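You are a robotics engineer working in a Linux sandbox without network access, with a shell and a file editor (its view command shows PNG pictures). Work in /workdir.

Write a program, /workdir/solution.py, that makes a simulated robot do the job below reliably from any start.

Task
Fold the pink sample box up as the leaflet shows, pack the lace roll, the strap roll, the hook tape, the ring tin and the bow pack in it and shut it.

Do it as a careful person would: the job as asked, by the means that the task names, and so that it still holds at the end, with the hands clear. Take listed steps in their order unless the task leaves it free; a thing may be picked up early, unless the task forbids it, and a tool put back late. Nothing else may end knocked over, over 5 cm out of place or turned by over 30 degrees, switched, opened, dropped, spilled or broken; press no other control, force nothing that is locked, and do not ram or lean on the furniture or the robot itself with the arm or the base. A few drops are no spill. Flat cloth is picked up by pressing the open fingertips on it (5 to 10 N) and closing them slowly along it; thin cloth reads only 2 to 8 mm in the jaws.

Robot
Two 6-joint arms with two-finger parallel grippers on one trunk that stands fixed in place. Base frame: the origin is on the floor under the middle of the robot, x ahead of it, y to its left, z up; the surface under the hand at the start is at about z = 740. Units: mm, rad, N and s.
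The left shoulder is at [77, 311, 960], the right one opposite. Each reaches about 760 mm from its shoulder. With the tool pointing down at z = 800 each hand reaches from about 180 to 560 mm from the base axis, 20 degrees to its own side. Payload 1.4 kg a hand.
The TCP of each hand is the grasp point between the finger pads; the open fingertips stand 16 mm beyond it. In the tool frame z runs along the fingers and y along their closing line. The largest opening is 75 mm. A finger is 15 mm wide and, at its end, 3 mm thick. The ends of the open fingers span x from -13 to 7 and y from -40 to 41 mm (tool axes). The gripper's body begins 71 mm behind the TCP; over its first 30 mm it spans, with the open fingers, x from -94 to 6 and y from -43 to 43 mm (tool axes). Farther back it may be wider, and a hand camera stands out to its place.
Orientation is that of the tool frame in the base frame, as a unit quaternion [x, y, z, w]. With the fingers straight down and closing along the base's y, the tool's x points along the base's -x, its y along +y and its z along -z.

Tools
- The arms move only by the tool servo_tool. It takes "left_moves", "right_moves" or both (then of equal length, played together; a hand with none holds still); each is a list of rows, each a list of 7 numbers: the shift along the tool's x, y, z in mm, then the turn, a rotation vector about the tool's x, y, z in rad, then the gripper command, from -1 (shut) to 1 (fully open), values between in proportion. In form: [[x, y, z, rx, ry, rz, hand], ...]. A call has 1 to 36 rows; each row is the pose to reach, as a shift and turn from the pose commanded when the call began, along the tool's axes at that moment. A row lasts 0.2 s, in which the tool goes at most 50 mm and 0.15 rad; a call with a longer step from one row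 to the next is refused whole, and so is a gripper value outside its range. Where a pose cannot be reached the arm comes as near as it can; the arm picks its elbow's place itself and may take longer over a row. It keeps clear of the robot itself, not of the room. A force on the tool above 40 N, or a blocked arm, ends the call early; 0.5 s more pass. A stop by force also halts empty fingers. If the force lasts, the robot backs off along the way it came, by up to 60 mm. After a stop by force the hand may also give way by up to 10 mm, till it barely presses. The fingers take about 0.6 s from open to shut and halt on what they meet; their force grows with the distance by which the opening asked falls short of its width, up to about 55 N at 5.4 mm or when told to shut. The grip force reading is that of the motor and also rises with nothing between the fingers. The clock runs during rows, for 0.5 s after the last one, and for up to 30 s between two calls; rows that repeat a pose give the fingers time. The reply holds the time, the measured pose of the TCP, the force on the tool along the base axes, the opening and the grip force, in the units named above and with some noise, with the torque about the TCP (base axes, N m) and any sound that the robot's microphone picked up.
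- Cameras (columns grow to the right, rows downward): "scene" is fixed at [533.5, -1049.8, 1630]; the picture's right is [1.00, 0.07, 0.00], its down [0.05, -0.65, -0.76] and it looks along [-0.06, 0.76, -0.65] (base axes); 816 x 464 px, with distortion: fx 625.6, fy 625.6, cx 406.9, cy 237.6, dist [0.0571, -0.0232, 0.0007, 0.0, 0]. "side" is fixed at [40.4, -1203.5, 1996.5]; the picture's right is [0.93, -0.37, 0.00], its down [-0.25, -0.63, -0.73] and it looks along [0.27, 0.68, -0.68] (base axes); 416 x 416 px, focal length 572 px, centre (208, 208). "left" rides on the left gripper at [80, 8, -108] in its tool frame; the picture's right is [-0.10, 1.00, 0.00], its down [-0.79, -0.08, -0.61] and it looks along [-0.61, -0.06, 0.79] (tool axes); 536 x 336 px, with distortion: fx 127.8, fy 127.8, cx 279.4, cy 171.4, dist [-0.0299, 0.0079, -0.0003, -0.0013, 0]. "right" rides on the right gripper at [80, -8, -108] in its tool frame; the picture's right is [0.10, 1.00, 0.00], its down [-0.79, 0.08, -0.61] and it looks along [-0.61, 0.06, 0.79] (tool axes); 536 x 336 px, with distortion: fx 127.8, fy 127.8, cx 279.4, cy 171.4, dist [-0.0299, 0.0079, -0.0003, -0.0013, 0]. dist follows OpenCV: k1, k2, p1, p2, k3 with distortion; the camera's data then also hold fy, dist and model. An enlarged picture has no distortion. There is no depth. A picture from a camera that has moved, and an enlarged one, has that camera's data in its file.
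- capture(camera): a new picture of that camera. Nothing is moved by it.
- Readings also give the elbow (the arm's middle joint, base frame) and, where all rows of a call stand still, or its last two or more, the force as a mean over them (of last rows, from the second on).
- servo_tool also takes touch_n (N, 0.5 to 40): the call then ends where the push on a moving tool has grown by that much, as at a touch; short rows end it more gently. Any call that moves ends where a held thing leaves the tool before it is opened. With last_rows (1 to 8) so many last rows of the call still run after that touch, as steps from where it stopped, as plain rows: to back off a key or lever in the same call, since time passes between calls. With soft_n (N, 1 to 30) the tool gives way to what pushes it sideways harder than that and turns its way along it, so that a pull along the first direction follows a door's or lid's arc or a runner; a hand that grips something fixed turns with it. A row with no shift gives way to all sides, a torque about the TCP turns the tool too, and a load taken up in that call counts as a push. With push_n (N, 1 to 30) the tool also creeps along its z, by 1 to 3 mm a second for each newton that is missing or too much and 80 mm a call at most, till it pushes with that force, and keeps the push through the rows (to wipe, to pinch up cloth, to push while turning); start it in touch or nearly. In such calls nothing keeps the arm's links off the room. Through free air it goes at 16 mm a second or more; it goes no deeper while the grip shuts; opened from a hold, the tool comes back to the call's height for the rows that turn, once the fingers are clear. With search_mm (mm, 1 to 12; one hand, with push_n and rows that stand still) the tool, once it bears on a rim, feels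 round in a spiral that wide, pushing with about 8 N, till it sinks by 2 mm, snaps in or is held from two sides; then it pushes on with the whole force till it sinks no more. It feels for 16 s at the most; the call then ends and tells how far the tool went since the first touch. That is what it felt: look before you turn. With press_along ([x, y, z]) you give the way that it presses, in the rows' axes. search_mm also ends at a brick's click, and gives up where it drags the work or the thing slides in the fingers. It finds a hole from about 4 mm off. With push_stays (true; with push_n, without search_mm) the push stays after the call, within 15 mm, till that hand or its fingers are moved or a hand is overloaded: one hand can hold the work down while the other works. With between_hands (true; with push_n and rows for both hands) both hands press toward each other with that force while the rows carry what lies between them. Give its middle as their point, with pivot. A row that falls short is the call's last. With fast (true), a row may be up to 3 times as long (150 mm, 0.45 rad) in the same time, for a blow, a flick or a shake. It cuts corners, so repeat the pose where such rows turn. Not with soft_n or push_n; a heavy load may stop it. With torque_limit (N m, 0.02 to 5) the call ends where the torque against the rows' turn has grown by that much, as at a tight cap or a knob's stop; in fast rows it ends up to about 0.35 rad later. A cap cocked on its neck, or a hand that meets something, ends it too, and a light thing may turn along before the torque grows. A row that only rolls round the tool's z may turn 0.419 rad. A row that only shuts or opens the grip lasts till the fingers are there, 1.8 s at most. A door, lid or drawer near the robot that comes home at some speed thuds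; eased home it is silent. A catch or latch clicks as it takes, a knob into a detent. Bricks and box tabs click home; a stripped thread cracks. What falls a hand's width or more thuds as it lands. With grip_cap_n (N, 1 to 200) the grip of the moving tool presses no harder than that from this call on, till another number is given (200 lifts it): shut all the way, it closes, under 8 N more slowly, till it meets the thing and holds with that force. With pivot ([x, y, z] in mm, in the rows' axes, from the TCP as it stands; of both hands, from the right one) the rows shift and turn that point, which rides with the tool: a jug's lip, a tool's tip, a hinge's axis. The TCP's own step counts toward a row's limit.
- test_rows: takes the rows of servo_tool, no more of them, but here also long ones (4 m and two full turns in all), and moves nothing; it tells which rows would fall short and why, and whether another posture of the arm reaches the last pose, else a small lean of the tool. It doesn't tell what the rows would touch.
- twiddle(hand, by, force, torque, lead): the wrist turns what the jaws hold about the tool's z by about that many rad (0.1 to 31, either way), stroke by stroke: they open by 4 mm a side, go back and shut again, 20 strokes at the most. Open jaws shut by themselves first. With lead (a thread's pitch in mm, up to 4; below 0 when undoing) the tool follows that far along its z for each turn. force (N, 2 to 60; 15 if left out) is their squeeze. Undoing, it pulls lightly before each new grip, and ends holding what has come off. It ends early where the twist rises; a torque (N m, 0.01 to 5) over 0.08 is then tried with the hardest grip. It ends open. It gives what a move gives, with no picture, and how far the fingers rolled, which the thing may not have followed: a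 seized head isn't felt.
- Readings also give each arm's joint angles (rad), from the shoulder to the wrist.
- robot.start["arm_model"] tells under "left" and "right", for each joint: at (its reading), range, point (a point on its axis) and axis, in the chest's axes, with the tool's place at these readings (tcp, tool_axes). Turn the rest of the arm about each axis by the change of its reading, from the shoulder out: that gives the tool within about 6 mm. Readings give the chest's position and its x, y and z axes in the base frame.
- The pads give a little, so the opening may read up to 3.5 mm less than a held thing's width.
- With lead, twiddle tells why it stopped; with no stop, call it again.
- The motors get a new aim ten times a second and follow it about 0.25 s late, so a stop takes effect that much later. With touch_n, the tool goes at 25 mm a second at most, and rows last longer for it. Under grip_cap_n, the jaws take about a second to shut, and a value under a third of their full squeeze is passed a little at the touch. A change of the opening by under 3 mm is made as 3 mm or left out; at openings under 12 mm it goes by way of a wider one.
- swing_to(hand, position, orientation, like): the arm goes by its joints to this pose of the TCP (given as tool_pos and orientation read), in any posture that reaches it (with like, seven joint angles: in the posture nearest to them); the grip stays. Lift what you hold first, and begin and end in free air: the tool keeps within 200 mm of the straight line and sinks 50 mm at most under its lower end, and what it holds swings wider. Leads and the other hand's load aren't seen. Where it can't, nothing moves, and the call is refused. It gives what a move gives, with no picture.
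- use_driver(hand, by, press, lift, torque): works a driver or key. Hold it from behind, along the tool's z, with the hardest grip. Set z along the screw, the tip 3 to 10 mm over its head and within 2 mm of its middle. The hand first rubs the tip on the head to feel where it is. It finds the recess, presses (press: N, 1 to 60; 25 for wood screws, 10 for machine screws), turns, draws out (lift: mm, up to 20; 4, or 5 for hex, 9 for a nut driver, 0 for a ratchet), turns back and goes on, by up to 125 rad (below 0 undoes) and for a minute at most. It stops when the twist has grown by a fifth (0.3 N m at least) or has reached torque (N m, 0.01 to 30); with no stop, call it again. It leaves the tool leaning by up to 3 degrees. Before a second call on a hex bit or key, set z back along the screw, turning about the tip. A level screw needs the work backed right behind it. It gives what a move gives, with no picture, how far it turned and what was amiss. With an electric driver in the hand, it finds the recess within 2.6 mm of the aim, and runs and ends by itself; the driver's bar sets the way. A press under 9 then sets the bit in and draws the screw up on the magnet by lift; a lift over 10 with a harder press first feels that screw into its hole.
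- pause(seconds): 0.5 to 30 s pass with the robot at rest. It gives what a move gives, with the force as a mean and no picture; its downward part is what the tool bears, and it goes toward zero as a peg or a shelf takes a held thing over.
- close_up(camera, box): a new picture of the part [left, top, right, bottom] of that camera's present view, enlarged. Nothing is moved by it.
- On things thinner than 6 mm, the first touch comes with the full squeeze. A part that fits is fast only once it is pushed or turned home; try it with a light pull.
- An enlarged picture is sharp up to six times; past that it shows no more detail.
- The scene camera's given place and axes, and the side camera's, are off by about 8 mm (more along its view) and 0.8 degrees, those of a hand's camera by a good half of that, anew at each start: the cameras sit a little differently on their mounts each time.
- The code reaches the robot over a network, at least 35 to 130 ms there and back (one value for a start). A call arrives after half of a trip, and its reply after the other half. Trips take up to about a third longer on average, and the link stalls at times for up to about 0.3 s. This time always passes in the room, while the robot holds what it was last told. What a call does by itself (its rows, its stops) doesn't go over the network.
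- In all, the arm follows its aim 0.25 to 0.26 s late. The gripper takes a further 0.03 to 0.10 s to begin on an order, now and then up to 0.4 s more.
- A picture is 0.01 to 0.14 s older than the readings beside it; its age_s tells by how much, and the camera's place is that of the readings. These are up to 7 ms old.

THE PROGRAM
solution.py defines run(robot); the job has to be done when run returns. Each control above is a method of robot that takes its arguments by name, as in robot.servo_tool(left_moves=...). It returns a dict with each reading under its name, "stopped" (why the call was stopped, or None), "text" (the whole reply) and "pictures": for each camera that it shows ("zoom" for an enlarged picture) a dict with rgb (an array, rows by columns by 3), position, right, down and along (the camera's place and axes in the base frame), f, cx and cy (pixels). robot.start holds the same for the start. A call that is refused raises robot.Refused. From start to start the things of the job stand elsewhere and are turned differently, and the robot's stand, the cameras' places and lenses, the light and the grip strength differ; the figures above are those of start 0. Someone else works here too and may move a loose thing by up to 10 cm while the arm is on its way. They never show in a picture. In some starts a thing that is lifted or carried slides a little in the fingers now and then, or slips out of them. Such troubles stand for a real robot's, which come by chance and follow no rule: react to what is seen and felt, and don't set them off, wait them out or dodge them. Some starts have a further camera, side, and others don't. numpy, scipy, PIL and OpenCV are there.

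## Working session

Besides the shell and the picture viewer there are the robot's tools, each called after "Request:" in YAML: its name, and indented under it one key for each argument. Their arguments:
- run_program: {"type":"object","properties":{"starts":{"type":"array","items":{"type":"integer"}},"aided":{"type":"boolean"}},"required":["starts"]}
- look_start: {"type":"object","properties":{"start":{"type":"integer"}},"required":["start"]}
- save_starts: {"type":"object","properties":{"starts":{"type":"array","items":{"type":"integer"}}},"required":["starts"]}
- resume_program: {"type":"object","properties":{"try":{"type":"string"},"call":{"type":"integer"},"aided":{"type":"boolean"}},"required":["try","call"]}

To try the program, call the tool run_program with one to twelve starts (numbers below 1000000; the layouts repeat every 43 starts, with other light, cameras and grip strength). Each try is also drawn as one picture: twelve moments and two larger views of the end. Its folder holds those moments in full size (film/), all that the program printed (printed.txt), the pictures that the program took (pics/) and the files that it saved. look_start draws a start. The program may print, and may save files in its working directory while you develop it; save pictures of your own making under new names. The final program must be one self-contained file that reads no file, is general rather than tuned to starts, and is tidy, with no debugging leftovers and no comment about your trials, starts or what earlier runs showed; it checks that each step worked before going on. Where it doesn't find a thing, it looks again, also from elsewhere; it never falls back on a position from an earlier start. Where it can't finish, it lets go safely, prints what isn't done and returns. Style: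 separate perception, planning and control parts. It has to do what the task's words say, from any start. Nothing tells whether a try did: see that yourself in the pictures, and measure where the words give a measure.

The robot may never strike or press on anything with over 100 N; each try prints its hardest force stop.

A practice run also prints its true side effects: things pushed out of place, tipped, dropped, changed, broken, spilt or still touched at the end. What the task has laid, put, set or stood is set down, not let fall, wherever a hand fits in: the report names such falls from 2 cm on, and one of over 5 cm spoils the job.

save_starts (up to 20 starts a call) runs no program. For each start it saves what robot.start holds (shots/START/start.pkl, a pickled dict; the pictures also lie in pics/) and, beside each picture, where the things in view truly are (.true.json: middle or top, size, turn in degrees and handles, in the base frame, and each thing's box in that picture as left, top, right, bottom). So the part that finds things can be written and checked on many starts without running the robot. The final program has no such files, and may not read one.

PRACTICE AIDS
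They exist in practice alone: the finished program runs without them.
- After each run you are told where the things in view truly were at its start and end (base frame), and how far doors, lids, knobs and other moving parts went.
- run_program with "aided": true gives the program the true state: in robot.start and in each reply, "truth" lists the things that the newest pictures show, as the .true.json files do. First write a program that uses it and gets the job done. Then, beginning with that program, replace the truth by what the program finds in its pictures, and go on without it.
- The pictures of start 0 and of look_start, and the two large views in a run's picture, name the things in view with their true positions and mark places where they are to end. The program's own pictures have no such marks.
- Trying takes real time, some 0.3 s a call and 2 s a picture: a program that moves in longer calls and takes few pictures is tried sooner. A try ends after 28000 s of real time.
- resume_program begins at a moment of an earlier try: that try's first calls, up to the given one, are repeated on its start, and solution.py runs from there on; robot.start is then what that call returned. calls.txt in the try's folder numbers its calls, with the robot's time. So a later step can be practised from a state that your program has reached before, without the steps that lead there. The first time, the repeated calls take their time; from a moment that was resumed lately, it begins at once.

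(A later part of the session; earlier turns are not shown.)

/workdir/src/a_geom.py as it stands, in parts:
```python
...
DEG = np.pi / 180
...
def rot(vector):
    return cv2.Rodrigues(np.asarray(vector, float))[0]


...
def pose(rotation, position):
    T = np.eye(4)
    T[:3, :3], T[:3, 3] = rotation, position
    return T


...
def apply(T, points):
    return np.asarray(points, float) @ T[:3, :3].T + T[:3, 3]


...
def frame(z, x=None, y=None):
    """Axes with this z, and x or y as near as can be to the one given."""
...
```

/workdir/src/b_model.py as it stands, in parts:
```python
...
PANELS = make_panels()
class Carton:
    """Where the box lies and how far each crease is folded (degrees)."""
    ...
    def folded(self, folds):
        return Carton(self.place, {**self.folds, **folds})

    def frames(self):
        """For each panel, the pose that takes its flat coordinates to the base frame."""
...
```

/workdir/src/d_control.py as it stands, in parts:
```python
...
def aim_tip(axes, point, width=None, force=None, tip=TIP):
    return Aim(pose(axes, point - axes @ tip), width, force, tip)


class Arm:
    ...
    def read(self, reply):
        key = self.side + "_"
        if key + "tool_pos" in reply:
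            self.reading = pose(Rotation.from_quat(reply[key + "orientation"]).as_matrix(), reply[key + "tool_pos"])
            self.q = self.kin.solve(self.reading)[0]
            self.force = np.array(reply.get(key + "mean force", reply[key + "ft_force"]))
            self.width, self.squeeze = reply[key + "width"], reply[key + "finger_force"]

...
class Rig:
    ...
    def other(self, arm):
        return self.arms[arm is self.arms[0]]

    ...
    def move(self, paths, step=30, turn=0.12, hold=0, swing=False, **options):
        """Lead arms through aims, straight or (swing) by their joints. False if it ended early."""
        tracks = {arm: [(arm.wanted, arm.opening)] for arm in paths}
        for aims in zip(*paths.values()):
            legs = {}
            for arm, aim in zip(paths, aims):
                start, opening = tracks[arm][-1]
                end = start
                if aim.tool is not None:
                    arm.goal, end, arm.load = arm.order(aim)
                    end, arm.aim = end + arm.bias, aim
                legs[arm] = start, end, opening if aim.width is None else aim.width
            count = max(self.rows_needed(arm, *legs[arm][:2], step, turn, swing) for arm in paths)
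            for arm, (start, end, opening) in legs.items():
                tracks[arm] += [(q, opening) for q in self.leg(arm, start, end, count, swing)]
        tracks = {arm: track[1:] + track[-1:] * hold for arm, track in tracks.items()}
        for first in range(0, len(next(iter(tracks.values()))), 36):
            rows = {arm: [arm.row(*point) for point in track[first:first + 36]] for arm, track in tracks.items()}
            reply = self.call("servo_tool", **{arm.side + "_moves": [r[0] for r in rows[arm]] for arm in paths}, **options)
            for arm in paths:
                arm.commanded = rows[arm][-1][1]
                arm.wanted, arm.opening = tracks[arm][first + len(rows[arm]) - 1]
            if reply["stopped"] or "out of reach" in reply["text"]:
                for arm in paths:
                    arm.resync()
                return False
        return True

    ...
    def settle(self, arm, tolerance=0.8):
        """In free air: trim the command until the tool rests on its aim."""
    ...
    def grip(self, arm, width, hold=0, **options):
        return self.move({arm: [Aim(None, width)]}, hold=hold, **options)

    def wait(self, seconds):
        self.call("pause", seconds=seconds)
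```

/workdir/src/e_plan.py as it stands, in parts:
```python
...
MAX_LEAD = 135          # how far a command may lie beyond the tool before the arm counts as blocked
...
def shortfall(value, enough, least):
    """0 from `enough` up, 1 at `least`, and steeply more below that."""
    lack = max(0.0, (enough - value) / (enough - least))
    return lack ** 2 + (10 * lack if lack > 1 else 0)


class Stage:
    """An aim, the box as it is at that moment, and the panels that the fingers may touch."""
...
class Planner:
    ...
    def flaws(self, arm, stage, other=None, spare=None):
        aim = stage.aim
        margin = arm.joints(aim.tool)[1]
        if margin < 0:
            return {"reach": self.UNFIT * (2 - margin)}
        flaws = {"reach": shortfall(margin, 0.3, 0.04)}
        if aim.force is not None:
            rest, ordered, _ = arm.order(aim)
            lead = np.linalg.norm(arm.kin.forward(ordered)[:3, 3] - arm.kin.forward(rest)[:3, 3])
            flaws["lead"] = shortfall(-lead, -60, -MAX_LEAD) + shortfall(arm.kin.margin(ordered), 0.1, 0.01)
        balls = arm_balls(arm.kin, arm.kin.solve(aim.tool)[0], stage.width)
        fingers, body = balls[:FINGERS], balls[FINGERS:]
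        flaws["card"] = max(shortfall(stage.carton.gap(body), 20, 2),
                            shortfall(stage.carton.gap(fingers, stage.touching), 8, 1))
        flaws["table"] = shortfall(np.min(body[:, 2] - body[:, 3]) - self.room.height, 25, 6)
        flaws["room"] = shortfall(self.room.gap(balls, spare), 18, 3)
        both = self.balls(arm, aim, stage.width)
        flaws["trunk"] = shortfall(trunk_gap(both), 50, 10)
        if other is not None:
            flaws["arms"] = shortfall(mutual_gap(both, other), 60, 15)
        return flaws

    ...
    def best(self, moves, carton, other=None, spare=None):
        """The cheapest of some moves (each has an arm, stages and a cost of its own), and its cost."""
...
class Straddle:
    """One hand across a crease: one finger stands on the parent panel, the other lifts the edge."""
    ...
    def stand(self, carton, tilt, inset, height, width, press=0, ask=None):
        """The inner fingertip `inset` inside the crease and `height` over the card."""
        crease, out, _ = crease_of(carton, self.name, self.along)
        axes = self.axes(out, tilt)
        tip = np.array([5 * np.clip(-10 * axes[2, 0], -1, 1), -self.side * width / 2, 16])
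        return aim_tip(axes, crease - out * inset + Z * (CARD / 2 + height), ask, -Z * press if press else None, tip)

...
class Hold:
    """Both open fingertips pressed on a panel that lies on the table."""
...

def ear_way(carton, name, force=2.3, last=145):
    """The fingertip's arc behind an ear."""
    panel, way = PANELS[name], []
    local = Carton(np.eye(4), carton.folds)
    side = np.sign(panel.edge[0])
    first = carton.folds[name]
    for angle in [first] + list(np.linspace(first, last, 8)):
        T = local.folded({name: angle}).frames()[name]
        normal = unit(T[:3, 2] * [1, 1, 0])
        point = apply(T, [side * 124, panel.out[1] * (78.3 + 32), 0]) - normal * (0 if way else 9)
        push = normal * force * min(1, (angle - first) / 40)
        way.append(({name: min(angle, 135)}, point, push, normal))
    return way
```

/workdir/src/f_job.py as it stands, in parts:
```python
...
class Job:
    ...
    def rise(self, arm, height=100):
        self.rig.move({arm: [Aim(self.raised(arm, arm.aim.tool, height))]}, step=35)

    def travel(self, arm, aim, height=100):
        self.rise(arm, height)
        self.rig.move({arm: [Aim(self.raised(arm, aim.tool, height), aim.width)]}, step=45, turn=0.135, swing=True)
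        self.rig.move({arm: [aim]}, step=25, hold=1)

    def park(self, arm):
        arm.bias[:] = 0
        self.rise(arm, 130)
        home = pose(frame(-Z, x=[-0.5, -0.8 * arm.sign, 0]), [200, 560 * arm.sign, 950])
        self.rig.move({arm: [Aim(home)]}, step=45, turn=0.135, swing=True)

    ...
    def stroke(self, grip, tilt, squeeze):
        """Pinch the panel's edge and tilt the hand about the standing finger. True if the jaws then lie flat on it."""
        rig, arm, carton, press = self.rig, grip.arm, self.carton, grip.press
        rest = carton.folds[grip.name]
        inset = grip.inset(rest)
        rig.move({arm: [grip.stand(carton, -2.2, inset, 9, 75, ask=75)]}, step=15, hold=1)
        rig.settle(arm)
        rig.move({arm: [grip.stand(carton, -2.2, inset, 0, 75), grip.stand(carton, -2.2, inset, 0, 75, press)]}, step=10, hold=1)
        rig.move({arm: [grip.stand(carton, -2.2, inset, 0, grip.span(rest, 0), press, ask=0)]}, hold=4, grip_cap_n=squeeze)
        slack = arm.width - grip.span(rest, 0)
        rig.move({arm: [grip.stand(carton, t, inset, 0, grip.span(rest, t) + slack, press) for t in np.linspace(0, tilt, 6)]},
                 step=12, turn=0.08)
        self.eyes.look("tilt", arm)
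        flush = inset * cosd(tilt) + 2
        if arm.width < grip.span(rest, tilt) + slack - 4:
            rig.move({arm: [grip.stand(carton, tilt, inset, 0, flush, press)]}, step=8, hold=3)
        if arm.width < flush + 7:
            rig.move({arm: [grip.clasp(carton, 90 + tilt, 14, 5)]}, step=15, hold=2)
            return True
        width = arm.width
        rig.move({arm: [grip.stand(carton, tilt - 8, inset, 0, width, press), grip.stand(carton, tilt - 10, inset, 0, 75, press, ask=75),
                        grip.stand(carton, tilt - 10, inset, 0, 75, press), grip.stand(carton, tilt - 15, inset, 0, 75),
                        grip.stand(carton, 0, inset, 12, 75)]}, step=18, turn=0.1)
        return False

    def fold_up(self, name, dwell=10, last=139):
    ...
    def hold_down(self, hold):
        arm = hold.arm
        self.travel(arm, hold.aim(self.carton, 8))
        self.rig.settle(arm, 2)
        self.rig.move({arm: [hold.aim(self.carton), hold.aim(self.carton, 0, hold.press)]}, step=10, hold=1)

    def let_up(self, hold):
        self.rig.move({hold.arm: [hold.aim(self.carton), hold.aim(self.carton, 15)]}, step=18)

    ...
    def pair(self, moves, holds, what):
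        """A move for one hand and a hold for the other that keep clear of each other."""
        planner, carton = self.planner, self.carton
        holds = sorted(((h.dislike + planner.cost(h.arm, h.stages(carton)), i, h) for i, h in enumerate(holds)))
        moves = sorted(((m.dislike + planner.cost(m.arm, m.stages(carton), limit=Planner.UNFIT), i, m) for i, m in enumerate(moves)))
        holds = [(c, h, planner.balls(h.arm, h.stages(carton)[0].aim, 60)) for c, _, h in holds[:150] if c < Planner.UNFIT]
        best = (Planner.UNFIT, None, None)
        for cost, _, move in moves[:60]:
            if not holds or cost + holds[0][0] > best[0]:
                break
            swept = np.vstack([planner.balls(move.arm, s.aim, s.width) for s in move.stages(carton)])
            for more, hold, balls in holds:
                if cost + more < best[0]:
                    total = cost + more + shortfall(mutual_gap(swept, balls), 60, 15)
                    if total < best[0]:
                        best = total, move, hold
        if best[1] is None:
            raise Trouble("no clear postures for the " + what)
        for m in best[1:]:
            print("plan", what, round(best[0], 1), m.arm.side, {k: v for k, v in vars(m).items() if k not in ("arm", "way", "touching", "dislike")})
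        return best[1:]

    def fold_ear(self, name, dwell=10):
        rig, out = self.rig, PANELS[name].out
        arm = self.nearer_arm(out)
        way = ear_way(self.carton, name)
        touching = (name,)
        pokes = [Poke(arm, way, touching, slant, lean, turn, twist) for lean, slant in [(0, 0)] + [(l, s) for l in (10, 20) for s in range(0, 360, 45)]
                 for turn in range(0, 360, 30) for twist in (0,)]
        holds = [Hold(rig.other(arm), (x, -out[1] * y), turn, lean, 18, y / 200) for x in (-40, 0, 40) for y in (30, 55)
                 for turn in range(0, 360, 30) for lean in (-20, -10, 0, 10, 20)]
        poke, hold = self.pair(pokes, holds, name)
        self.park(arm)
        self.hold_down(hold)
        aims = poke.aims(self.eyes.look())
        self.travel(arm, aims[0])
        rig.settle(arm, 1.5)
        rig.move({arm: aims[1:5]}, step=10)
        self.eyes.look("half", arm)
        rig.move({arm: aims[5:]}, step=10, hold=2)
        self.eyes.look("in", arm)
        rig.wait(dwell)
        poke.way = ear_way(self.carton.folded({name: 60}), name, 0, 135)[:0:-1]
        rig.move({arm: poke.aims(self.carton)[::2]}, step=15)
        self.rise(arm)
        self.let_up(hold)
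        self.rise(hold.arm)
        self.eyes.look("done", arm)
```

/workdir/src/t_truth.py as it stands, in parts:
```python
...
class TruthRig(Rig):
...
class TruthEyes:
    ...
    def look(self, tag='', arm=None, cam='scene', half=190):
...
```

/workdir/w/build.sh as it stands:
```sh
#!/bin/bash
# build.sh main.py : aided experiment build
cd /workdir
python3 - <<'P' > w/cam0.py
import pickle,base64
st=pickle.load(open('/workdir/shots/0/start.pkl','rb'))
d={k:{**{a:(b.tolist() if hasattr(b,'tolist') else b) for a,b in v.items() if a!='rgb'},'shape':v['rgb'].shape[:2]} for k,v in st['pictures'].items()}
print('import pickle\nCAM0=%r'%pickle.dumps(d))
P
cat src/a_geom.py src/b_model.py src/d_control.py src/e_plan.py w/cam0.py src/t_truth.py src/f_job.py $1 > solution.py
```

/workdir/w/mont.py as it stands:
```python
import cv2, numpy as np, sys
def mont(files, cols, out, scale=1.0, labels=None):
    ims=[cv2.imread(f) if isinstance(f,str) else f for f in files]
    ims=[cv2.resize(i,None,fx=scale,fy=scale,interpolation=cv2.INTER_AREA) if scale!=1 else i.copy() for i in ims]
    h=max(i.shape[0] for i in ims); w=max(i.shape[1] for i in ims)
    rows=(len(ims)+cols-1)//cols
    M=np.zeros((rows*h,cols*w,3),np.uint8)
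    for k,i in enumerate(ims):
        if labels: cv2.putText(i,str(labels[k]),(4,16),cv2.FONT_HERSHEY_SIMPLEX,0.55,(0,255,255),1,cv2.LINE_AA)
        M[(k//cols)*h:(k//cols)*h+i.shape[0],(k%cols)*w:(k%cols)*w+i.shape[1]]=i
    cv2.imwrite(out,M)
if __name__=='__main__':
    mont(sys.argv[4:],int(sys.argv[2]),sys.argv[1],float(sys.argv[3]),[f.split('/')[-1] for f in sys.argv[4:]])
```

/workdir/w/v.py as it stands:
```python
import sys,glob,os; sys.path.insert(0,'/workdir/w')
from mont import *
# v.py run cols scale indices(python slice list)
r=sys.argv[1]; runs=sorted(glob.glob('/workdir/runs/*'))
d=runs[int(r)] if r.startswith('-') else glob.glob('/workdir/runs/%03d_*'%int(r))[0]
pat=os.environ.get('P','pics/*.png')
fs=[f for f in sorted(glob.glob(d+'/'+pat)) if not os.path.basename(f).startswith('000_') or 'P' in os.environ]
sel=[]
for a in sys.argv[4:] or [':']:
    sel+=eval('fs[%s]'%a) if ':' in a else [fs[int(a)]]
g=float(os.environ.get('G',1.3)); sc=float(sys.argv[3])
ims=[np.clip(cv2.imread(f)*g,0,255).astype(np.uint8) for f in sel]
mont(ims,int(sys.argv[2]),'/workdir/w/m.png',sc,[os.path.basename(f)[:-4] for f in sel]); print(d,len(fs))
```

Request:
resume_program:
  try: "025_start0"
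  call: 60
  aided: true

```text
start 0: the program ran to its end; ended at 391 s after 157 calls; force stops 0; side effects: none; picture: runs/026_start0/film.png
truly, at the start (base frame, mm): pink sample box middle [466.0, 69.0, 741.0], turned -167.0 degrees; lace roll middle [466.0, 343.0, 752.0], turned 137.0 degrees; pink sample box inside top [467.0, 67.0, 743.0], turned -167.0 degrees; strap roll middle [613.0, 293.0, 749.0], turned 169.0 degrees; hook tape middle [696.0, -281.0, 754.0], turned 41.0 degrees; ring tin middle [546.0, -323.0, 750.0], turned -33.0 degrees; bow pack middle [530.0, -407.0, 751.0], turned -65.0 degrees; pink sample box right lid wing middle [400.0, -158.0, 741.0], turned to 0.0 degrees (shut 90.0, open 0.0); pink sample box right back ear middle [368.0, -60.0, 741.0], turned to 0.0 degrees (shut 90.0, open 0.0); pink sample box lid middle [511.0, -130.0, 741.0], turned to 0.0 degrees (shut 90.0, open 0.0); pink sample box lid flap middle [532.0, -222.0, 741.0], turned to 0.0 degrees (shut 90.0, open 0.0); pink sample box back wall middle [489.0, -33.0, 741.0], turned to -0.0 degrees (shut 90.0, open 0.0); pink sample box right side middle [345.0, 41.0, 741.0], turned to 0.0 degrees (shut 90.0, open 0.0); pink sample box inner wall middle [432.0, 220.0, 741.0], turned to 0.0 degrees (shut 90.0, open 0.0); pink sample box left lid wing middle [623.0, -107.0, 741.0], turned to 0.0 degrees (shut 90.0, open 0.0); pink sample box wall top middle [438.0, 196.0, 741.0], turned to -0.0 degrees (shut 90.0, open 0.0)
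truly, at the end (base frame, mm): pink sample box middle [360.0, 54.0, 742.0], turned -169.0 degrees; lace roll middle [466.0, 343.0, 752.0], turned 137.0 degrees; pink sample box inside top [360.0, 52.0, 743.0], turned -169.0 degrees; strap roll middle [613.0, 293.0, 749.0], turned 169.0 degrees; hook tape middle [696.0, -281.0, 754.0], turned 41.0 degrees; ring tin middle [546.0, -323.0, 750.0], turned -33.0 degrees; bow pack middle [530.0, -407.0, 751.0], turned -65.0 degrees; pink sample box left back ear middle [489.0, -28.0, 761.0], turned to -4.1 degrees (shut 90.0, open 0.0); pink sample box right side middle [257.0, 34.0, 764.0], turned to 82.1 degrees (shut 90.0, open 0.0); pink sample box right front ear middle [240.0, 140.0, 764.0], turned to 5.9 degrees (shut 90.0, open 0.0); pink sample box front wall middle [340.0, 156.0, 742.0], turned to 0.0 degrees (shut 90.0, open 0.0); pink sample box left side middle [468.0, 74.0, 762.0], turned to 66.3 degrees (shut 90.0, open 0.0); pink sample box back wall middle [379.0, -49.0, 742.0], turned to 0.0 degrees (shut 90.0, open 0.0); pink sample box left lid wing middle [510.0, -128.0, 742.0], turned to 0.1 degrees (shut 90.0, open 0.0); pink sample box wall top middle [336.0, 181.0, 742.0], turned to -0.1 degrees (shut 90.0, open 0.0); pink sample box inner wall middle [331.0, 206.0, 742.0], turned to 0.2 degrees (shut 90.0, open 0.0)
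truly, parts that move: pink sample box right lid wing turns from 90 (shut) to 0 (open) degrees: 0 at the start, 0 to 0 on the way, 0 at the end; pink sample box right back ear turns from 90 (shut) to 0 (open) degrees: 0 at the start, -5.5 to 19.9 on the way, 7.2 at the end; pink sample box lid turns from 90 (shut) to 0 (open) degrees: 0 at the start, 0 to 0.1 on the way, 0 at the end; pink sample box lid flap turns from 90 (shut) to 0 (open) degrees: 0 at the start, 0 to 0 on the way, 0 at the end; pink sample box back wall turns from 90 (shut) to 0 (open) degrees: -0 at the start, -1.1 to 0.6 on the way, 0 at the end; pink sample box right side turns from 90 (shut) to 0 (open) degrees: 0 at the start, 0 to 138.1 on the way, 82.1 at the end; pink sample box inner wall turns from 90 (shut) to 0 (open) degrees: 0 at the start, 0 to 1.4 on the way, 0.2 at the end; pink sample box left lid wing turns from 90 (shut) to 0 (open) degrees: 0 at the start, 0 to 0.1 on the way, 0.1 at the end
9 741 -178 
29 free [-81. -58.  14.] F[10. -6.  2.] w74.8/0 ls=17 | box 395 68 742 -178 
37 tilt [-85. -52.   5.] F[-3. -0. 19.] w49.8/7 ls=67 | box 393 67 741 -177 
NOTE 38 ['stopped in row 6 (left hand): the arm was blocked (hand on something outside); the commanded pose is now the measured one']
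40 free [-93. -55.   4.] F[-6.  4. -1.] w75.0/0 ls=24 | box 373 62 742 -174 
48 tilt [-77. -52.   4.] F[-2.  3. 20.] w44.9/2 ls=89 | box 372 61 741 -173 
51 flush [-94. -59.  15.] F[ 2. -3.  5.] w2.5/15 ls=120 lfe=-1 lbe=-1 | box 366 58 741 -173 
53 over [-91. -57.  12.] F[-1.  1.  6.] w2.4/26 ls=137 lfe=-3 lbe=-3 | box 360 55 742 -172 
57 done [-109.  -64.   69.] F[ 7. -5. -1.] w25.3/0 ls=82 lfe=-1 lbe=-1 | box 362 53 742 -174 
plan right front ear 0.7 left {'slant': 225, 'lean': 20, 'turn': 60, 'twist': 0}
plan right front ear 0.7 right {'spot': (-40, np.float64(55.0)), 'turn': 30, 'lean': 0, 'press': 18}
75 half [101. -92.  32.] F[ 5. -3.  4.] w0.0/18 rs=100 rfe=19 fw=-2 iw=1 | box 362 53 742 -174 
77 in [120. -82.  28.] F[-1. -6.  6.] w0.0/19 rs=96 rfe=20 fw=0 | box 363 49 741 -172 
83 done [ 71. -95.  97.] F[-0.  0. -1.] w0.0/18 rs=82 rfe=7 wt=1 | box 364 50 742 -173 
plan left front ear 0.4 left {'slant': 0, 'lean': 0, 'turn': 330, 'twist': 0}
plan left front ear 0.4 right {'spot': (40, np.float64(55.0)), 'turn': 150, 'lean': 0, 'press': 18}
100 half [-96. -97.  23.] F[-13.  -1.  -5.] w0.0/19 ls=98 lfe=23 fw=-2 wt=0 | box 363 50 742 -172 
102 in [-112.  -80.   32.] F[  1. -10.   1.] w0.0/18 ls=97 fw=-1 wt=1 | box 364 49 742 -173 
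108 done [-72. -97. 100.] F[-0. -2. -0.] w0.0/19 ls=82 lfe=9 fw=0 | box 358 52 742 -169 
plan right back ear 0.8 right {'slant': 45, 'lean': 10, 'turn': 60, 'twist': 0}
plan right back ear 0.8 left {'spot': (-40, np.float64(-30.0)), 'turn': 330, 'lean': 10, 'press': 18}
123 half [ 94. 104.  26.] F[4. 6. 1.] w0.0/42 rs=96 rbe=20 ls=73 | box 358 52 742 -169 
125 in [106.  82.  26.] F[3. 6. 5.] w0.0/42 rs=99 rbe=7 | box 358 54 741 -170 
131 done [ 78. 105. 100.] F[-0. -1. -2.] w0.0/42 rs=82 wt=0 iw=0 | box 359 53 742 -170 
plan left back ear 0.6 right {'slant': 90, 'lean': 20, 'turn': 90, 'twist': 0}
plan left back ear 0.6 left {'spot': (40, np.float64(-30.0)), 'turn': 210, 'lean': 0, 'press': 18}
149 half [-84.  81.  34.] F[-4. -1. -0.] w0.0/43 rfe=6 ls=69 lbe=-4 | box 360 53 742 -169 
151 in [-111.   41.   41.] F[6. 3. 0.] w0.0/42 ls=66 | box 360 53 742 -169 
157 done [-96. 105. 103.] F[ 0.  0. -1.] w0.0/43  | box 360 54 742 -169
```

```bash
cd /workdir; head -8 runs/026_start0/printed.txt | cut -c1-200; cat > w/x2.py <<'E'
def run(robot):
    rig=TruthRig(robot); job=Job(rig,TruthEyes(rig)); job.eyes.look(); L,R=rig.arms; job.park(R)
    c=Carton(pose(rot(-178*DEG*Z),[415,70,740])); g=Straddle(L,'left side',1,12,-56,22)
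    def lead(): return np.linalg.norm(L.commanded[:3,3]-L.reading[:3,3]).round()
    job.travel(L,g.stand(c,30,24,30,50,ask=50)); rig.settle(L)
    S=lambda t,p,w=50,h=0,ask=None:g.stand(c,t,24,h,w,p,ask)
    for tag,p,seq,kw in (('direct18',22,[S(30,0)],dict(step=18,turn=0.1)),('direct45',22,[S(30,0)],dict(step=45,turn=0.135)),
          ('untilt',22,[S(22,22),S(20,22),S(20,22),S(15,0)],dict(step=18,turn=0.1)),('untilt only',22,[S(22,22),S(20,22)]+[S(20,22)]*6,dict(step=18,turn=0.1)),
          ('open only',22,[S(30,22,75,ask=75)]*7,dict(step=18,turn=0.1)),('direct8',22,[S(30,0)],dict(step=8,turn=0.1)),
          ('direct18 19',19,[S(30,0)],dict(step=18,turn=0.1)),('untilt 19',19,[S(22,19),S(20,19),S(20,19),S(15,0)],dict(step=18,turn=0.1))):
        rig.move({L:[S(30,0,h=10,ask=50)]},hold=2); ok=rig.move({L:[S(30,0),S(30,p)]},step=15,hold=1); l=lead()
        ok2=ok and rig.move({L:seq},**kw); print(tag,'lead',l,ok,ok2,lead())
        rig.move({L:[S(30,0,h=20)]},step=45)
E
w/build.sh w/x2.py
```

```text
plan slide left {} {}
13 slid [104.   0. 102.] F[ 1. -1. -2.] w25.3/0 rs=82 rfe=-1 rbe=-1 | box 397 70 742 -178 
plan left side left {'side': 1, 'lean': 12, 'along': -56, 'press': 22} {'lead': 0.7}
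26 tilt [-83. -54.   5.] F[-2.  0. 21.] w59.1/9 ls=40 | box 398 69 741 -178 
29 free [-81. -58.  14.] F[10. -6.  2.] w74.8/0 ls=17 | box 395 68 742 -178 
37 tilt [-85. -52.   5.] F[-3. -0. 19.] w49.8/7 ls=67 | box 393 67 741 -177 
NOTE 38 ['stopped in row 6 (left hand): the arm was blocked (hand on something outside); the commanded pose is now the measured one']
40 free [-93. -55.   4.] F[-6.  4. -1.] w75.0/0 ls=24 | box 373 62 742 -174 
```

Request:
run_program:
  starts: [0]
  aided: true

```text
start 0: the program crashed; ended at 23 s after 16 calls; force stops 0; side effects: trim box is still touched; picture: runs/027_start0/film.png
truly, at the start (base frame, mm): pink sample box middle [466.0, 69.0, 741.0], turned -167.0 degrees; lace roll middle [466.0, 343.0, 752.0], turned 137.0 degrees; pink sample box inside top [467.0, 67.0, 743.0], turned -167.0 degrees; strap roll middle [613.0, 293.0, 749.0], turned 169.0 degrees; hook tape middle [696.0, -281.0, 754.0], turned 41.0 degrees; ring tin middle [546.0, -323.0, 750.0], turned -33.0 degrees; bow pack middle [530.0, -407.0, 751.0], turned -65.0 degrees; pink sample box right lid wing middle [400.0, -158.0, 741.0], turned to 0.0 degrees (shut 90.0, open 0.0); pink sample box right back ear middle [368.0, -60.0, 741.0], turned to 0.0 degrees (shut 90.0, open 0.0); pink sample box lid middle [511.0, -130.0, 741.0], turned to 0.0 degrees (shut 90.0, open 0.0); pink sample box lid flap middle [532.0, -222.0, 741.0], turned to 0.0 degrees (shut 90.0, open 0.0); pink sample box back wall middle [489.0, -33.0, 741.0], turned to -0.0 degrees (shut 90.0, open 0.0); pink sample box right side middle [345.0, 41.0, 741.0], turned to 0.0 degrees (shut 90.0, open 0.0); pink sample box inner wall middle [432.0, 220.0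, 741.0], turned to 0.0 degrees (shut 90.0, open 0.0); pink sample box left lid wing middle [623.0, -107.0, 741.0], turned to 0.0 degrees (shut 90.0, open 0.0); pink sample box wall top middle [438.0, 196.0, 741.0], turned to -0.0 degrees (shut 90.0, open 0.0)
truly, at the end (base frame, mm): pink sample box middle [466.0, 68.0, 741.0], turned -167.0 degrees; lace roll middle [466.0, 343.0, 752.0], turned 137.0 degrees; pink sample box inside top [466.0, 67.0, 743.0], turned -167.0 degrees; strap roll middle [613.0, 293.0, 749.0], turned 169.0 degrees; hook tape middle [696.0, -281.0, 754.0], turned 41.0 degrees; ring tin middle [546.0, -323.0, 750.0], turned -33.0 degrees; bow pack middle [530.0, -407.0, 751.0], turned -65.0 degrees; pink sample box front wall middle [443.0, 170.0, 742.0], turned to 0.0 degrees (shut 90.0, open 0.0); pink sample box left side middle [587.0, 96.0, 741.0], turned to 0.0 degrees (shut 90.0, open 0.0); pink sample box left front ear middle [564.0, 200.0, 742.0], turned to 0.0 degrees (shut 90.0, open 0.0); pink sample box wall top middle [437.0, 195.0, 742.0], turned to -0.0 degrees (shut 90.0, open 0.0); pink sample box inner wall middle [432.0, 220.0, 742.0], turned to -0.0 degrees (shut 90.0, open 0.0); pink sample box back wall middle [489.0, -33.0, 741.0], turned to -0.0 degrees (shut 90.0, open 0.0); pink sample box left back ear middle [610.0, -5.0, 742.0], turned to 0.0 degrees (shut 90.0, open 0.0); pink sample box right side middle [345.0, 41.0, 742.0], turned to 0.0 degrees (shut 90.0, open 0.0); pink sample box right front ear middle [322.0, 145.0, 742.0], turned to 0.0 degrees (shut 90.0, open 0.0)
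truly, parts that move: pink sample box right lid wing turns from 90 (shut) to 0 (open) degrees: 0 at the start, 0 to 0 on the way, 0 at the end; pink sample box right back ear turns from 90 (shut) to 0 (open) degrees: 0 at the start, 0 to 0 on the way, 0 at the end; pink sample box lid turns from 90 (shut) to 0 (open) degrees: 0 at the start, 0 to 0 on the way, 0 at the end; pink sample box lid flap turns from 90 (shut) to 0 (open) degrees: 0 at the start, 0 to 0 on the way, 0 at the end; pink sample box back wall turns from 90 (shut) to 0 (open) degrees: -0 at the start, -0 to -0 on the way, -0 at the end; pink sample box right side turns from 90 (shut) to 0 (open) degrees: 0 at the start, 0 to 0 on the way, 0 at the end; pink sample box inner wall turns from 90 (shut) to 0 (open) degrees: 0 at the start, 0 to 0 on the way, -0 at the end; pink sample box left lid wing turns from 90 (shut) to 0 (open) degrees: 0 at the start, 0 to 0 on the way, 0 at the end
direct18 lead 116.0 True True 2.0
Traceback (most recent call last):
  File "solution.py", line 917, in run
    ok2=ok and rig.move({L:seq},**kw); print(tag,'lead',l,ok,ok2,lead())
               ~~~~~~~~^^^^^^^^^^^^^^
  File "solution.py", line 393, in move
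    reply = self.call("servo_tool", **{arm.side + "_moves": [r[0] for r in rows[arm]] for arm in paths}, **options)
  File "solution.py", line 366, in call
    reply = getattr(self.robot, name)(**arguments)
Refused: row 1 steps farther than a row can; nothing moved
```

```bash
cd /workdir; python3 - <<'E'
p='src/d_control.py'; s=open(p).read()
s=s.replace("        tracks = {arm: [(arm.wanted, arm.opening)] for arm in paths}\n","        step, turn = min(step, 38), min(turn, 0.125)\n        tracks = {arm: [(arm.wanted, arm.opening)] for arm in paths}\n")
open(p,'w').write(s)
E
w/build.sh w/x2.py
```

```text
(no output)
```

Request:
run_program:
  starts: [0]
  aided: true

```text
start 0: the program ran to its end; ended at 69 s after 40 calls; force stops 0; side effects: none; picture: runs/028_start0/film.png
truly, at the start (base frame, mm): pink sample box middle [466.0, 69.0, 741.0], turned -167.0 degrees; lace roll middle [466.0, 343.0, 752.0], turned 137.0 degrees; pink sample box inside top [467.0, 67.0, 743.0], turned -167.0 degrees; strap roll middle [613.0, 293.0, 749.0], turned 169.0 degrees; hook tape middle [696.0, -281.0, 754.0], turned 41.0 degrees; ring tin middle [546.0, -323.0, 750.0], turned -33.0 degrees; bow pack middle [530.0, -407.0, 751.0], turned -65.0 degrees; pink sample box right lid wing middle [400.0, -158.0, 741.0], turned to 0.0 degrees (shut 90.0, open 0.0); pink sample box right back ear middle [368.0, -60.0, 741.0], turned to 0.0 degrees (shut 90.0, open 0.0); pink sample box lid middle [511.0, -130.0, 741.0], turned to 0.0 degrees (shut 90.0, open 0.0); pink sample box lid flap middle [532.0, -222.0, 741.0], turned to 0.0 degrees (shut 90.0, open 0.0); pink sample box back wall middle [489.0, -33.0, 741.0], turned to -0.0 degrees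 (shut 90.0, open 0.0); pink sample box right side middle [345.0, 41.0, 741.0], turned to 0.0 degrees (shut 90.0, open 0.0); pink sample box inner wall middle [432.0, 220.0, 741.0], turned to 0.0 degrees (shut 90.0, open 0.0); pink sample box left lid wing middle [623.0, -107.0, 741.0], turned to 0.0 degrees (shut 90.0, open 0.0); pink sample box wall top middle [438.0, 196.0, 741.0], turned to -0.0 degrees (shut 90.0, open 0.0)
truly, at the end (base frame, mm): pink sample box middle [454.0, 68.0, 742.0], turned -165.0 degrees; lace roll middle [466.0, 343.0, 752.0], turned 137.0 degrees; pink sample box inside top [455.0, 67.0, 743.0], turned -165.0 degrees; strap roll middle [613.0, 293.0, 749.0], turned 169.0 degrees; hook tape middle [696.0, -281.0, 754.0], turned 41.0 degrees; ring tin middle [546.0, -323.0, 750.0], turned -33.0 degrees; bow pack middle [530.0, -407.0, 751.0], turned -65.0 degrees; pink sample box left side middle [574.0, 100.0, 742.0], turned to 0.0 degrees (shut 90.0, open 0.0); pink sample box left front ear middle [547.0, 203.0, 742.0], turned to 0.0 degrees (shut 90.0, open 0.0); pink sample box front wall middle [428.0, 169.0, 742.0], turned to 0.0 degrees (shut 90.0, open 0.0); pink sample box wall top middle [421.0, 194.0, 742.0], turned to -0.0 degrees (shut 90.0, open 0.0); pink sample box inner wall middle [415.0, 219.0, 742.0], turned to -0.0 degrees (shut 90.0, open 0.0); pink sample box left back ear middle [601.0, -1.0, 742.0], turned to 0.0 degrees (shut 90.0, open 0.0); pink sample box back wall middle [481.0, -33.0, 742.0], turned to -0.0 degrees (shut 90.0, open 0.0); pink sample box right side middle [334.0, 37.0, 742.0], turned to 0.0 degrees (shut 90.0, open 0.0); pink sample box right front ear middle [307.0, 140.0, 742.0],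 turned to 0.0 degrees (shut 90.0, open 0.0)
truly, parts that move: pink sample box right lid wing turns from 90 (shut) to 0 (open) degrees: 0 at the start, 0 to 0 on the way, 0 at the end; pink sample box right back ear turns from 90 (shut) to 0 (open) degrees: 0 at the start, 0 to 0 on the way, 0 at the end; pink sample box lid turns from 90 (shut) to 0 (open) degrees: 0 at the start, 0 to 0 on the way, 0 at the end; pink sample box lid flap turns from 90 (shut) to 0 (open) degrees: 0 at the start, 0 to 0 on the way, 0 at the end; pink sample box back wall turns from 90 (shut) to 0 (open) degrees: -0 at the start, -0 to -0 on the way, -0 at the end; pink sample box right side turns from 90 (shut) to 0 (open) degrees: 0 at the start, 0 to 0 on the way, 0 at the end; pink sample box inner wall turns from 90 (shut) to 0 (open) degrees: 0 at the start, 0 to 0 on the way, -0 at the end; pink sample box left lid wing turns from 90 (shut) to 0 (open) degrees: 0 at the start, 0 to 0 on the way, 0 at the end
direct18 lead 118.0 True True 1.0
direct45 lead 119.0 True True 1.0
untilt lead 118.0 True True 3.0
untilt only lead 118.0 True True 104.0
open only lead 119.0 True True 115.0
direct8 lead 119.0 True True 1.0
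direct18 19 lead 105.0 True True 3.0
untilt 19 lead 103.0 True True 7.0
```

```bash
cd /workdir; python3 - <<'E'
p='src/f_job.py'; s=open(p).read()
a=s.index("        width = arm.width\n"); b=s.index("        return False\n",a)
s=s[:a]+'''        rig.move({arm: [grip.stand(carton, tilt, inset, 0, 75, press, ask=75)] * 3}, step=8)
        rig.move({arm: [grip.stand(carton, tilt, inset, 0, 75), grip.stand(carton, tilt - 4, inset, 8, 75),
                        grip.stand(carton, 0, inset, 12, 75)]}, step=22, turn=0.1)
'''+s[b:]
a=s.index("    def fold_ear(")
s=s[:a]+'''    def holds(self, arm, press):
        spots = [(x, y) for x in (-40, 40) for y in (-45, 0, 45, 160, 240)]
        return [Hold(arm, spot, turn, lean, press) for spot in spots for turn in range(0, 360, 30) for lean in (-12, 0, 12, 24)]

    def fold_ear(self, name, dwell=10):
        rig = self.rig
        plans = []
        for arm in rig.arms:
            try:
                plans.append(self.pair(Roll.options(arm, name), self.holds(rig.other(arm), 12), name))
            except Trouble:
                pass
        _, roll, hold = min(plans, key=lambda plan: plan[0])
        arm = roll.arm
        self.park(arm)
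        self.hold_down(hold)
        carton = self.eyes.look()
        self.travel(arm, roll.aim(carton, roll.first, 45, ask=40))
        rig.settle(arm, 1.5)
        rig.move({arm: [roll.aim(carton, roll.first)]}, step=15, hold=1)
        rig.grip(arm, 0, hold=3, grip_cap_n=20)
        self.eyes.look("grip", arm)
        rig.move({arm: [roll.aim(carton, angle) for angle in np.linspace(roll.first, 138, 8)]}, step=10, hold=2)
        self.eyes.look("in", arm)
        rig.wait(dwell)
        rig.move({arm: [roll.aim(carton, angle) for angle in (120, 100, 85)]}, step=12)
        rig.grip(arm, 20, hold=2)
        self.rise(arm)
        self.let_up(hold)
        self.rise(hold.arm)
        self.eyes.look("done", arm)

'''
s=s.replace("        return best[1:]\n","        return best\n")
open(p,'w').write(s)
p='src/e_plan.py'; s=open(p).read()
a=s.index("def ear_way(")
s=s[:a]+'''class Roll:
    """An ear taken from above between the fingers and turned about its crease."""

    def __init__(self, arm, name, side, lean, first):
        self.arm, self.name, self.side, self.lean, self.first = arm, name, side, lean, first
        self.dislike = abs(lean) / 50 + first / 40

    def aim(self, carton, angle, height=0, ask=None):
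        panel = PANELS[self.name]
        T = carton.folded({self.name: angle}).frames()[self.name]
        up = X * np.sign(panel.edge[0])
        axes = frame(-up, x=panel.out * self.side) @ rot(self.lean * DEG * Y)
        point = panel.crease + up * 125 + panel.out * (28 + 6 * self.side)
        return aim_tip(T[:3, :3] @ axes, apply(T, point) + Z * height, ask)

    def stages(self, carton):
        touch = (self.name, PANELS[self.name].parent)
        return [Stage(self.aim(carton, a), carton.folded({self.name: a}), touch, 20) for a in (self.first, 138, 70)]

    @staticmethod
    def options(arm, name):
        return [Roll(arm, name, side, lean, first) for side in (1, -1) for lean in range(-24, 25, 8) for first in (0, 10, 20)]

'''
s=s.replace('shortfall(-lead, -60, -MAX_LEAD)','1.5 * shortfall(-lead, -70, -MAX_LEAD)')
open(p,'w').write(s)
E
cat > w/x1.py <<'E'
def run(robot):
    rig=TruthRig(robot); job=Job(rig,TruthEyes(rig)); job.eyes.look()
    job.fold_up('left side')
    for n in ('right front ear','left front ear','right back ear','left back ear'): job.fold_ear(n)
E
w/build.sh w/x1.py; python3 w/mock.py 0 'box=(395,70,-178),rs=80,ls=80' 2>&1 | cut -c1-220 | grep -v -E "^[0-9]+ "
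```

```text
plan left side left {'side': 1, 'lean': 0, 'along': 0, 'press': 16} {'lead': 0.4}
plan right front ear 0.4 left {'name': 'right front ear', 'side': -1, 'lean': 16, 'first': 0}
plan right front ear 0.4 right {'spot': (-40, 160), 'turn': 0, 'lean': 0, 'press': 12}
plan right front ear 2.6 right {'name': 'right front ear', 'side': -1, 'lean': -8, 'first': 20}
plan right front ear 2.6 left {'spot': (-40, -45), 'turn': 60, 'lean': 12, 'press': 12}
plan left front ear 0.0 left {'name': 'left front ear', 'side': 1, 'lean': 0, 'first': 0}
plan left front ear 0.0 right {'spot': (-40, 160), 'turn': 330, 'lean': 0, 'press': 12}
plan right back ear 0.1 left {'name': 'right back ear', 'side': -1, 'lean': 0, 'first': 0}
plan right back ear 0.1 right {'spot': (-40, 240), 'turn': 30, 'lean': 0, 'press': 12}
plan right back ear 1.7 right {'name': 'right back ear', 'side': -1, 'lean': 0, 'first': 20}
plan right back ear 1.7 left {'spot': (-40, -45), 'turn': 330, 'lean': 0, 'press': 12}
Traceback (most recent call last):
  File "/workdir/w/mock.py", line 34, in <module>
    ns['run'](Mock(int(sys.argv[1]),ns,eval('dict(%s)'%(sys.argv[2] if len(sys.argv)>2 else ''))));print('cpu',time.time()-t)
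    ~~~~~~~~~^^^^^^^^^^^^^^^^^^^^^^^^^^^^^^^^^^^^^^^^^^^^^^^^^^^^^^^^^^^^^^^^^^^^^^^^^^^^^^^^^^^^^
  File "/workdir/solution.py", line 923, in run
    for n in ('right front ear','left front ear','right back ear','left back ear'): job.fold_ear(n)
                                                                                    ~~~~~~~~~~~~^^^
  File "/workdir/solution.py", line 900, in fold_ear
    _, roll, hold = min(plans, key=lambda plan: plan[0])
                    ~~~^^^^^^^^^^^^^^^^^^^^^^^^^^^^^^^^^
ValueError: min() iterable argument is empty
```

```bash
cd /workdir; python3 - <<'E'
p='src/e_plan.py'; s=open(p).read()
s=s.replace("T = carton.folded({self.name: angle}).frames()[self.name]\n        up","T = carton.folded({self.name: angle, panel.parent: 88 if angle > 30 else 94}).frames()[self.name]\n        up")
open(p,'w').write(s)
E
w/build.sh w/x1.py; python3 w/mock.py 0 'box=(395,70,-178),rs=80,ls=80' 2>&1 | cut -c1-220 | grep -v -E "^[0-9]+ " | tail -4;python3 w/mock.py 0 'box=(385,60,-174),rs=80,ls=80' 2>&1 | cut -c1-220 | grep -v -E "^[0-9]+ " | tail -4
```

```text
  File "/workdir/solution.py", line 900, in fold_ear
    _, roll, hold = min(plans, key=lambda plan: plan[0])
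                    ~~~^^^^^^^^^^^^^^^^^^^^^^^^^^^^^^^^^
ValueError: min() iterable argument is empty
  File "/workdir/solution.py", line 900, in fold_ear
    _, roll, hold = min(plans, key=lambda plan: plan[0])
                    ~~~^^^^^^^^^^^^^^^^^^^^^^^^^^^^^^^^^
ValueError: min() iterable argument is empty
```

Request:
resume_program:
  try: "026_start0"
  call: 73
  aided: true

```text
start 0: the program crashed; ended at 302 s after 92 calls; force stops 0; side effects: none; picture: runs/029_start0/film.png
truly, at the start (base frame, mm): pink sample box middle [466.0, 69.0, 741.0], turned -167.0 degrees; lace roll middle [466.0, 343.0, 752.0], turned 137.0 degrees; pink sample box inside top [467.0, 67.0, 743.0], turned -167.0 degrees; strap roll middle [613.0, 293.0, 749.0], turned 169.0 degrees; hook tape middle [696.0, -281.0, 754.0], turned 41.0 degrees; ring tin middle [546.0, -323.0, 750.0], turned -33.0 degrees; bow pack middle [530.0, -407.0, 751.0], turned -65.0 degrees; pink sample box right lid wing middle [400.0, -158.0, 741.0], turned to 0.0 degrees (shut 90.0, open 0.0); pink sample box right back ear middle [368.0, -60.0, 741.0], turned to 0.0 degrees (shut 90.0, open 0.0); pink sample box lid middle [511.0, -130.0, 741.0], turned to 0.0 degrees (shut 90.0, open 0.0); pink sample box lid flap middle [532.0, -222.0, 741.0], turned to 0.0 degrees (shut 90.0, open 0.0); pink sample box back wall middle [489.0, -33.0, 741.0], turned to -0.0 degrees (shut 90.0, open 0.0); pink sample box right side middle [345.0, 41.0, 741.0], turned to 0.0 degrees (shut 90.0, open 0.0); pink sample box inner wall middle [432.0, 220.0, 741.0], turned to 0.0 degrees (shut 90.0, open 0.0); pink sample box left lid wing middle [623.0, -107.0, 741.0], turned to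 0.0 degrees (shut 90.0, open 0.0); pink sample box wall top middle [438.0, 196.0, 741.0], turned to -0.0 degrees (shut 90.0, open 0.0)
truly, at the end (base frame, mm): pink sample box middle [403.0, 71.0, 742.0], turned -178.0 degrees; lace roll middle [466.0, 343.0, 752.0], turned 137.0 degrees; pink sample box inside top [403.0, 70.0, 743.0], turned -178.0 degrees; strap roll middle [613.0, 293.0, 749.0], turned 169.0 degrees; hook tape middle [696.0, -281.0, 754.0], turned 41.0 degrees; ring tin middle [546.0, -323.0, 750.0], turned -33.0 degrees; bow pack middle [530.0, -407.0, 751.0], turned -65.0 degrees; pink sample box right back ear middle [326.0, -14.0, 768.0], turned to 79.1 degrees (shut 90.0, open 0.0); pink sample box right side middle [298.0, 68.0, 764.0], turned to 82.4 degrees (shut 90.0, open 0.0); pink sample box lid middle [410.0, -132.0, 741.0], turned to 1.0 degrees (shut 90.0, open 0.0); pink sample box lid flap middle [413.0, -226.0, 742.0], turned to 0.0 degrees (shut 90.0, open 0.0); pink sample box left lid wing middle [524.0, -131.0, 742.0], turned to 0.1 degrees (shut 90.0, open 0.0); pink sample box back wall middle [406.0, -33.0, 742.0], turned to -1.3 degrees (shut 90.0, open 0.0); pink sample box right lid wing middle [296.0, -139.0, 742.0], turned to 0.0 degrees (shut 90.0, open 0.0); pink sample box right front ear middle [323.0, 151.0, 768.0], turned to 81.9 degrees (shut 90.0, open 0.0); pink sample box left back ear middle [530.0, -28.0, 743.0], turned to 0.6 degrees (shut 90.0, open 0.0)
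truly, parts that move: pink sample box right lid wing turns from 90 (shut) to 0 (open) degrees: 0 at the start, 0 to 0 on the way, 0 at the end; pink sample box right back ear turns from 90 (shut) to 0 (open) degrees: 0 at the start, -0.9 to 133.3 on the way, 79.1 at the end; pink sample box lid turns from 90 (shut) to 0 (open) degrees: 0 at the start, 0 to 1.1 on the way, 1 at the end; pink sample box lid flap turns from 90 (shut) to 0 (open) degrees: 0 at the start, 0 to 0 on the way, 0 at the end; pink sample box back wall turns from 90 (shut) to 0 (open) degrees: -0 at the start, -1.3 to 0.3 on the way, -1.3 at the end; pink sample box right side turns from 90 (shut) to 0 (open) degrees: 0 at the start, 0 to 94 on the way, 82.4 at the end; pink sample box inner wall turns from 90 (shut) to 0 (open) degrees: 0 at the start, 0 to 0 on the way, -0 at the end; pink sample box left lid wing turns from 90 (shut) to 0 (open) degrees: 0 at the start, 0 to 0.1 on the way, 0.1 at the end
ght front ear 0.2 left {'name': 'right front ear', 'side': -1, 'lean': 0, 'first': 10}
plan right front ear 0.2 right {'spot': (-40, 160), 'turn': 0, 'lean': 0, 'press': 12}
plan right front ear 1.7 right {'name': 'right front ear', 'side': -1, 'lean': -16, 'first': 0}
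plan right front ear 1.7 left {'spot': (-40, -45), 'turn': 60, 'lean': 24, 'press': 12}
36 grip [  95. -100.   24.] F[-1.  0.  0.] w2.4/24 rs=94 rfe=11 | box 402 71 742 -178 
38 in [ 87. -59.  24.] F[-2.  2. -1.] w2.5/24 rs=87 rfe=138 bw=-1 lid=1 | box 402 71 742 -178 
45 done [ 80. -80. 101.] F[ 1. -1. -1.] w20.4/0 rs=82 rfe=82 bw=0 lid=0 | box 402 71 742 -178 
plan left front ear 0.0 left {'name': 'left front ear', 'side': 1, 'lean': 0, 'first': 0}
plan left front ear 0.0 right {'spot': (-40, 160), 'turn': 0, 'lean': 0, 'press': 12}
61 grip [ -99. -112.   21.] F[-0.  0.  0.] w0.0/17  | box 402 71 742 -178 
63 in [-80. -53.  23.] F[-1.  1. -1.] w0.0/16  | box 402 71 742 -178 
70 done [-69. -82.  98.] F[-0.  1. -1.] w19.9/0  | box 402 71 742 -178 
plan right back ear 0.2 left {'name': 'right back ear', 'side': -1, 'lean': -8, 'first': 0}
plan right back ear 0.2 right {'spot': (-40, 240), 'turn': 30, 'lean': 0, 'press': 12}
plan right back ear 1.7 right {'name': 'right back ear', 'side': -1, 'lean': -8, 'first': 20}
plan right back ear 1.7 left {'spot': (-40, -45), 'turn': 330, 'lean': 0, 'press': 12}
NOTE 79 ['left hand out of reach, approached as far as the arm can: row 23 (row 23: the arm would meet the other arm; short by 12.0 mm and 0.035 rad)']
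83 grip [101.  98.  23.] F[ 1. -1.  0.] w2.5/23 rs=92 rbe=0 | box 403 71 742 -178 1
85 in [89. 66. 25.] F[-3.  4. -2.] w2.5/23 rs=86 rbe=133 lbe=1 bw=-1 lid=1 | box 403 71 742 -178 
92 done [ 82.  80. 101.] F[-0. -0. -1.] w20.6/0 rs=82 rbe=79 | box 403 71 742 -178 
Traceback (most recent call last):
  File "solution.py", line 923, in run
    for n in ('right front ear','left front ear','right back ear','left back ear'): job.fold_ear(n)
                                                                                    ~~~~~~~~~~~~^^^
  File "solution.py", line 900, in fold_ear
    _, roll, hold = min(plans, key=lambda plan: plan[0])
                    ~~~^^^^^^^^^^^^^^^^^^^^^^^^^^^^^^^^^
ValueError: min() iterable argument is empty
```

```bash
cd /workdir; head -12 runs/029_start0/printed.txt | cut -c1-200; python3 w/v.py 29 3 0.5 0:6
```

```text
plan left side left {'side': 1, 'lean': 0, 'along': -28.0, 'press': 16} {'lead': 0.4}
12 tilt [-76. -25.   1.] F[-2.  1. 15.] w38.1/0 rs=82 rfe=-1 rbe=-1 | box 398 70 741 -178 
15 flush [-83. -30.   6.] F[ 3. -2.  2.] w0.1/0  | box 399 71 741 -178 
17 over [-82. -29.   7.] F[2. 0. 7.] w0.0/0  | box 402 71 741 -178 
21 done [-100.  -28.   70.] F[11. -7. -0.] w25.3/0  | box 404 71 742 -178 
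plan right front ear 0.2 left {'name': 'right front ear', 'side': -1, 'lean': 0, 'first': 10}
plan right front ear 0.2 right {'spot': (-40, 160), 'turn': 0, 'lean': 0, 'press': 12}
plan right front ear 1.7 right {'name': 'right front ear', 'side': -1, 'lean': -16, 'first': 0}
plan right front ear 1.7 left {'spot': (-40, -45), 'turn': 60, 'lean': 24, 'press': 12}
36 grip [  95. -100.   24.] F[-1.  0.  0.] w2.4/24 rs=94 rfe=11 | box 402 71 742 -178 
38 in [ 87. -59.  24.] F[-2.  2. -1.] w2.5/24 rs=87 rfe=138 bw=-1 lid=1 | box 402 71 742 -178 
45 done [ 80. -80. 101.] F[ 1. -1. -1.] w20.4/0 rs=82 rfe=82 bw=0 lid=0 | box 402 71 742 -178 
/workdir/runs/029_start0 18
```

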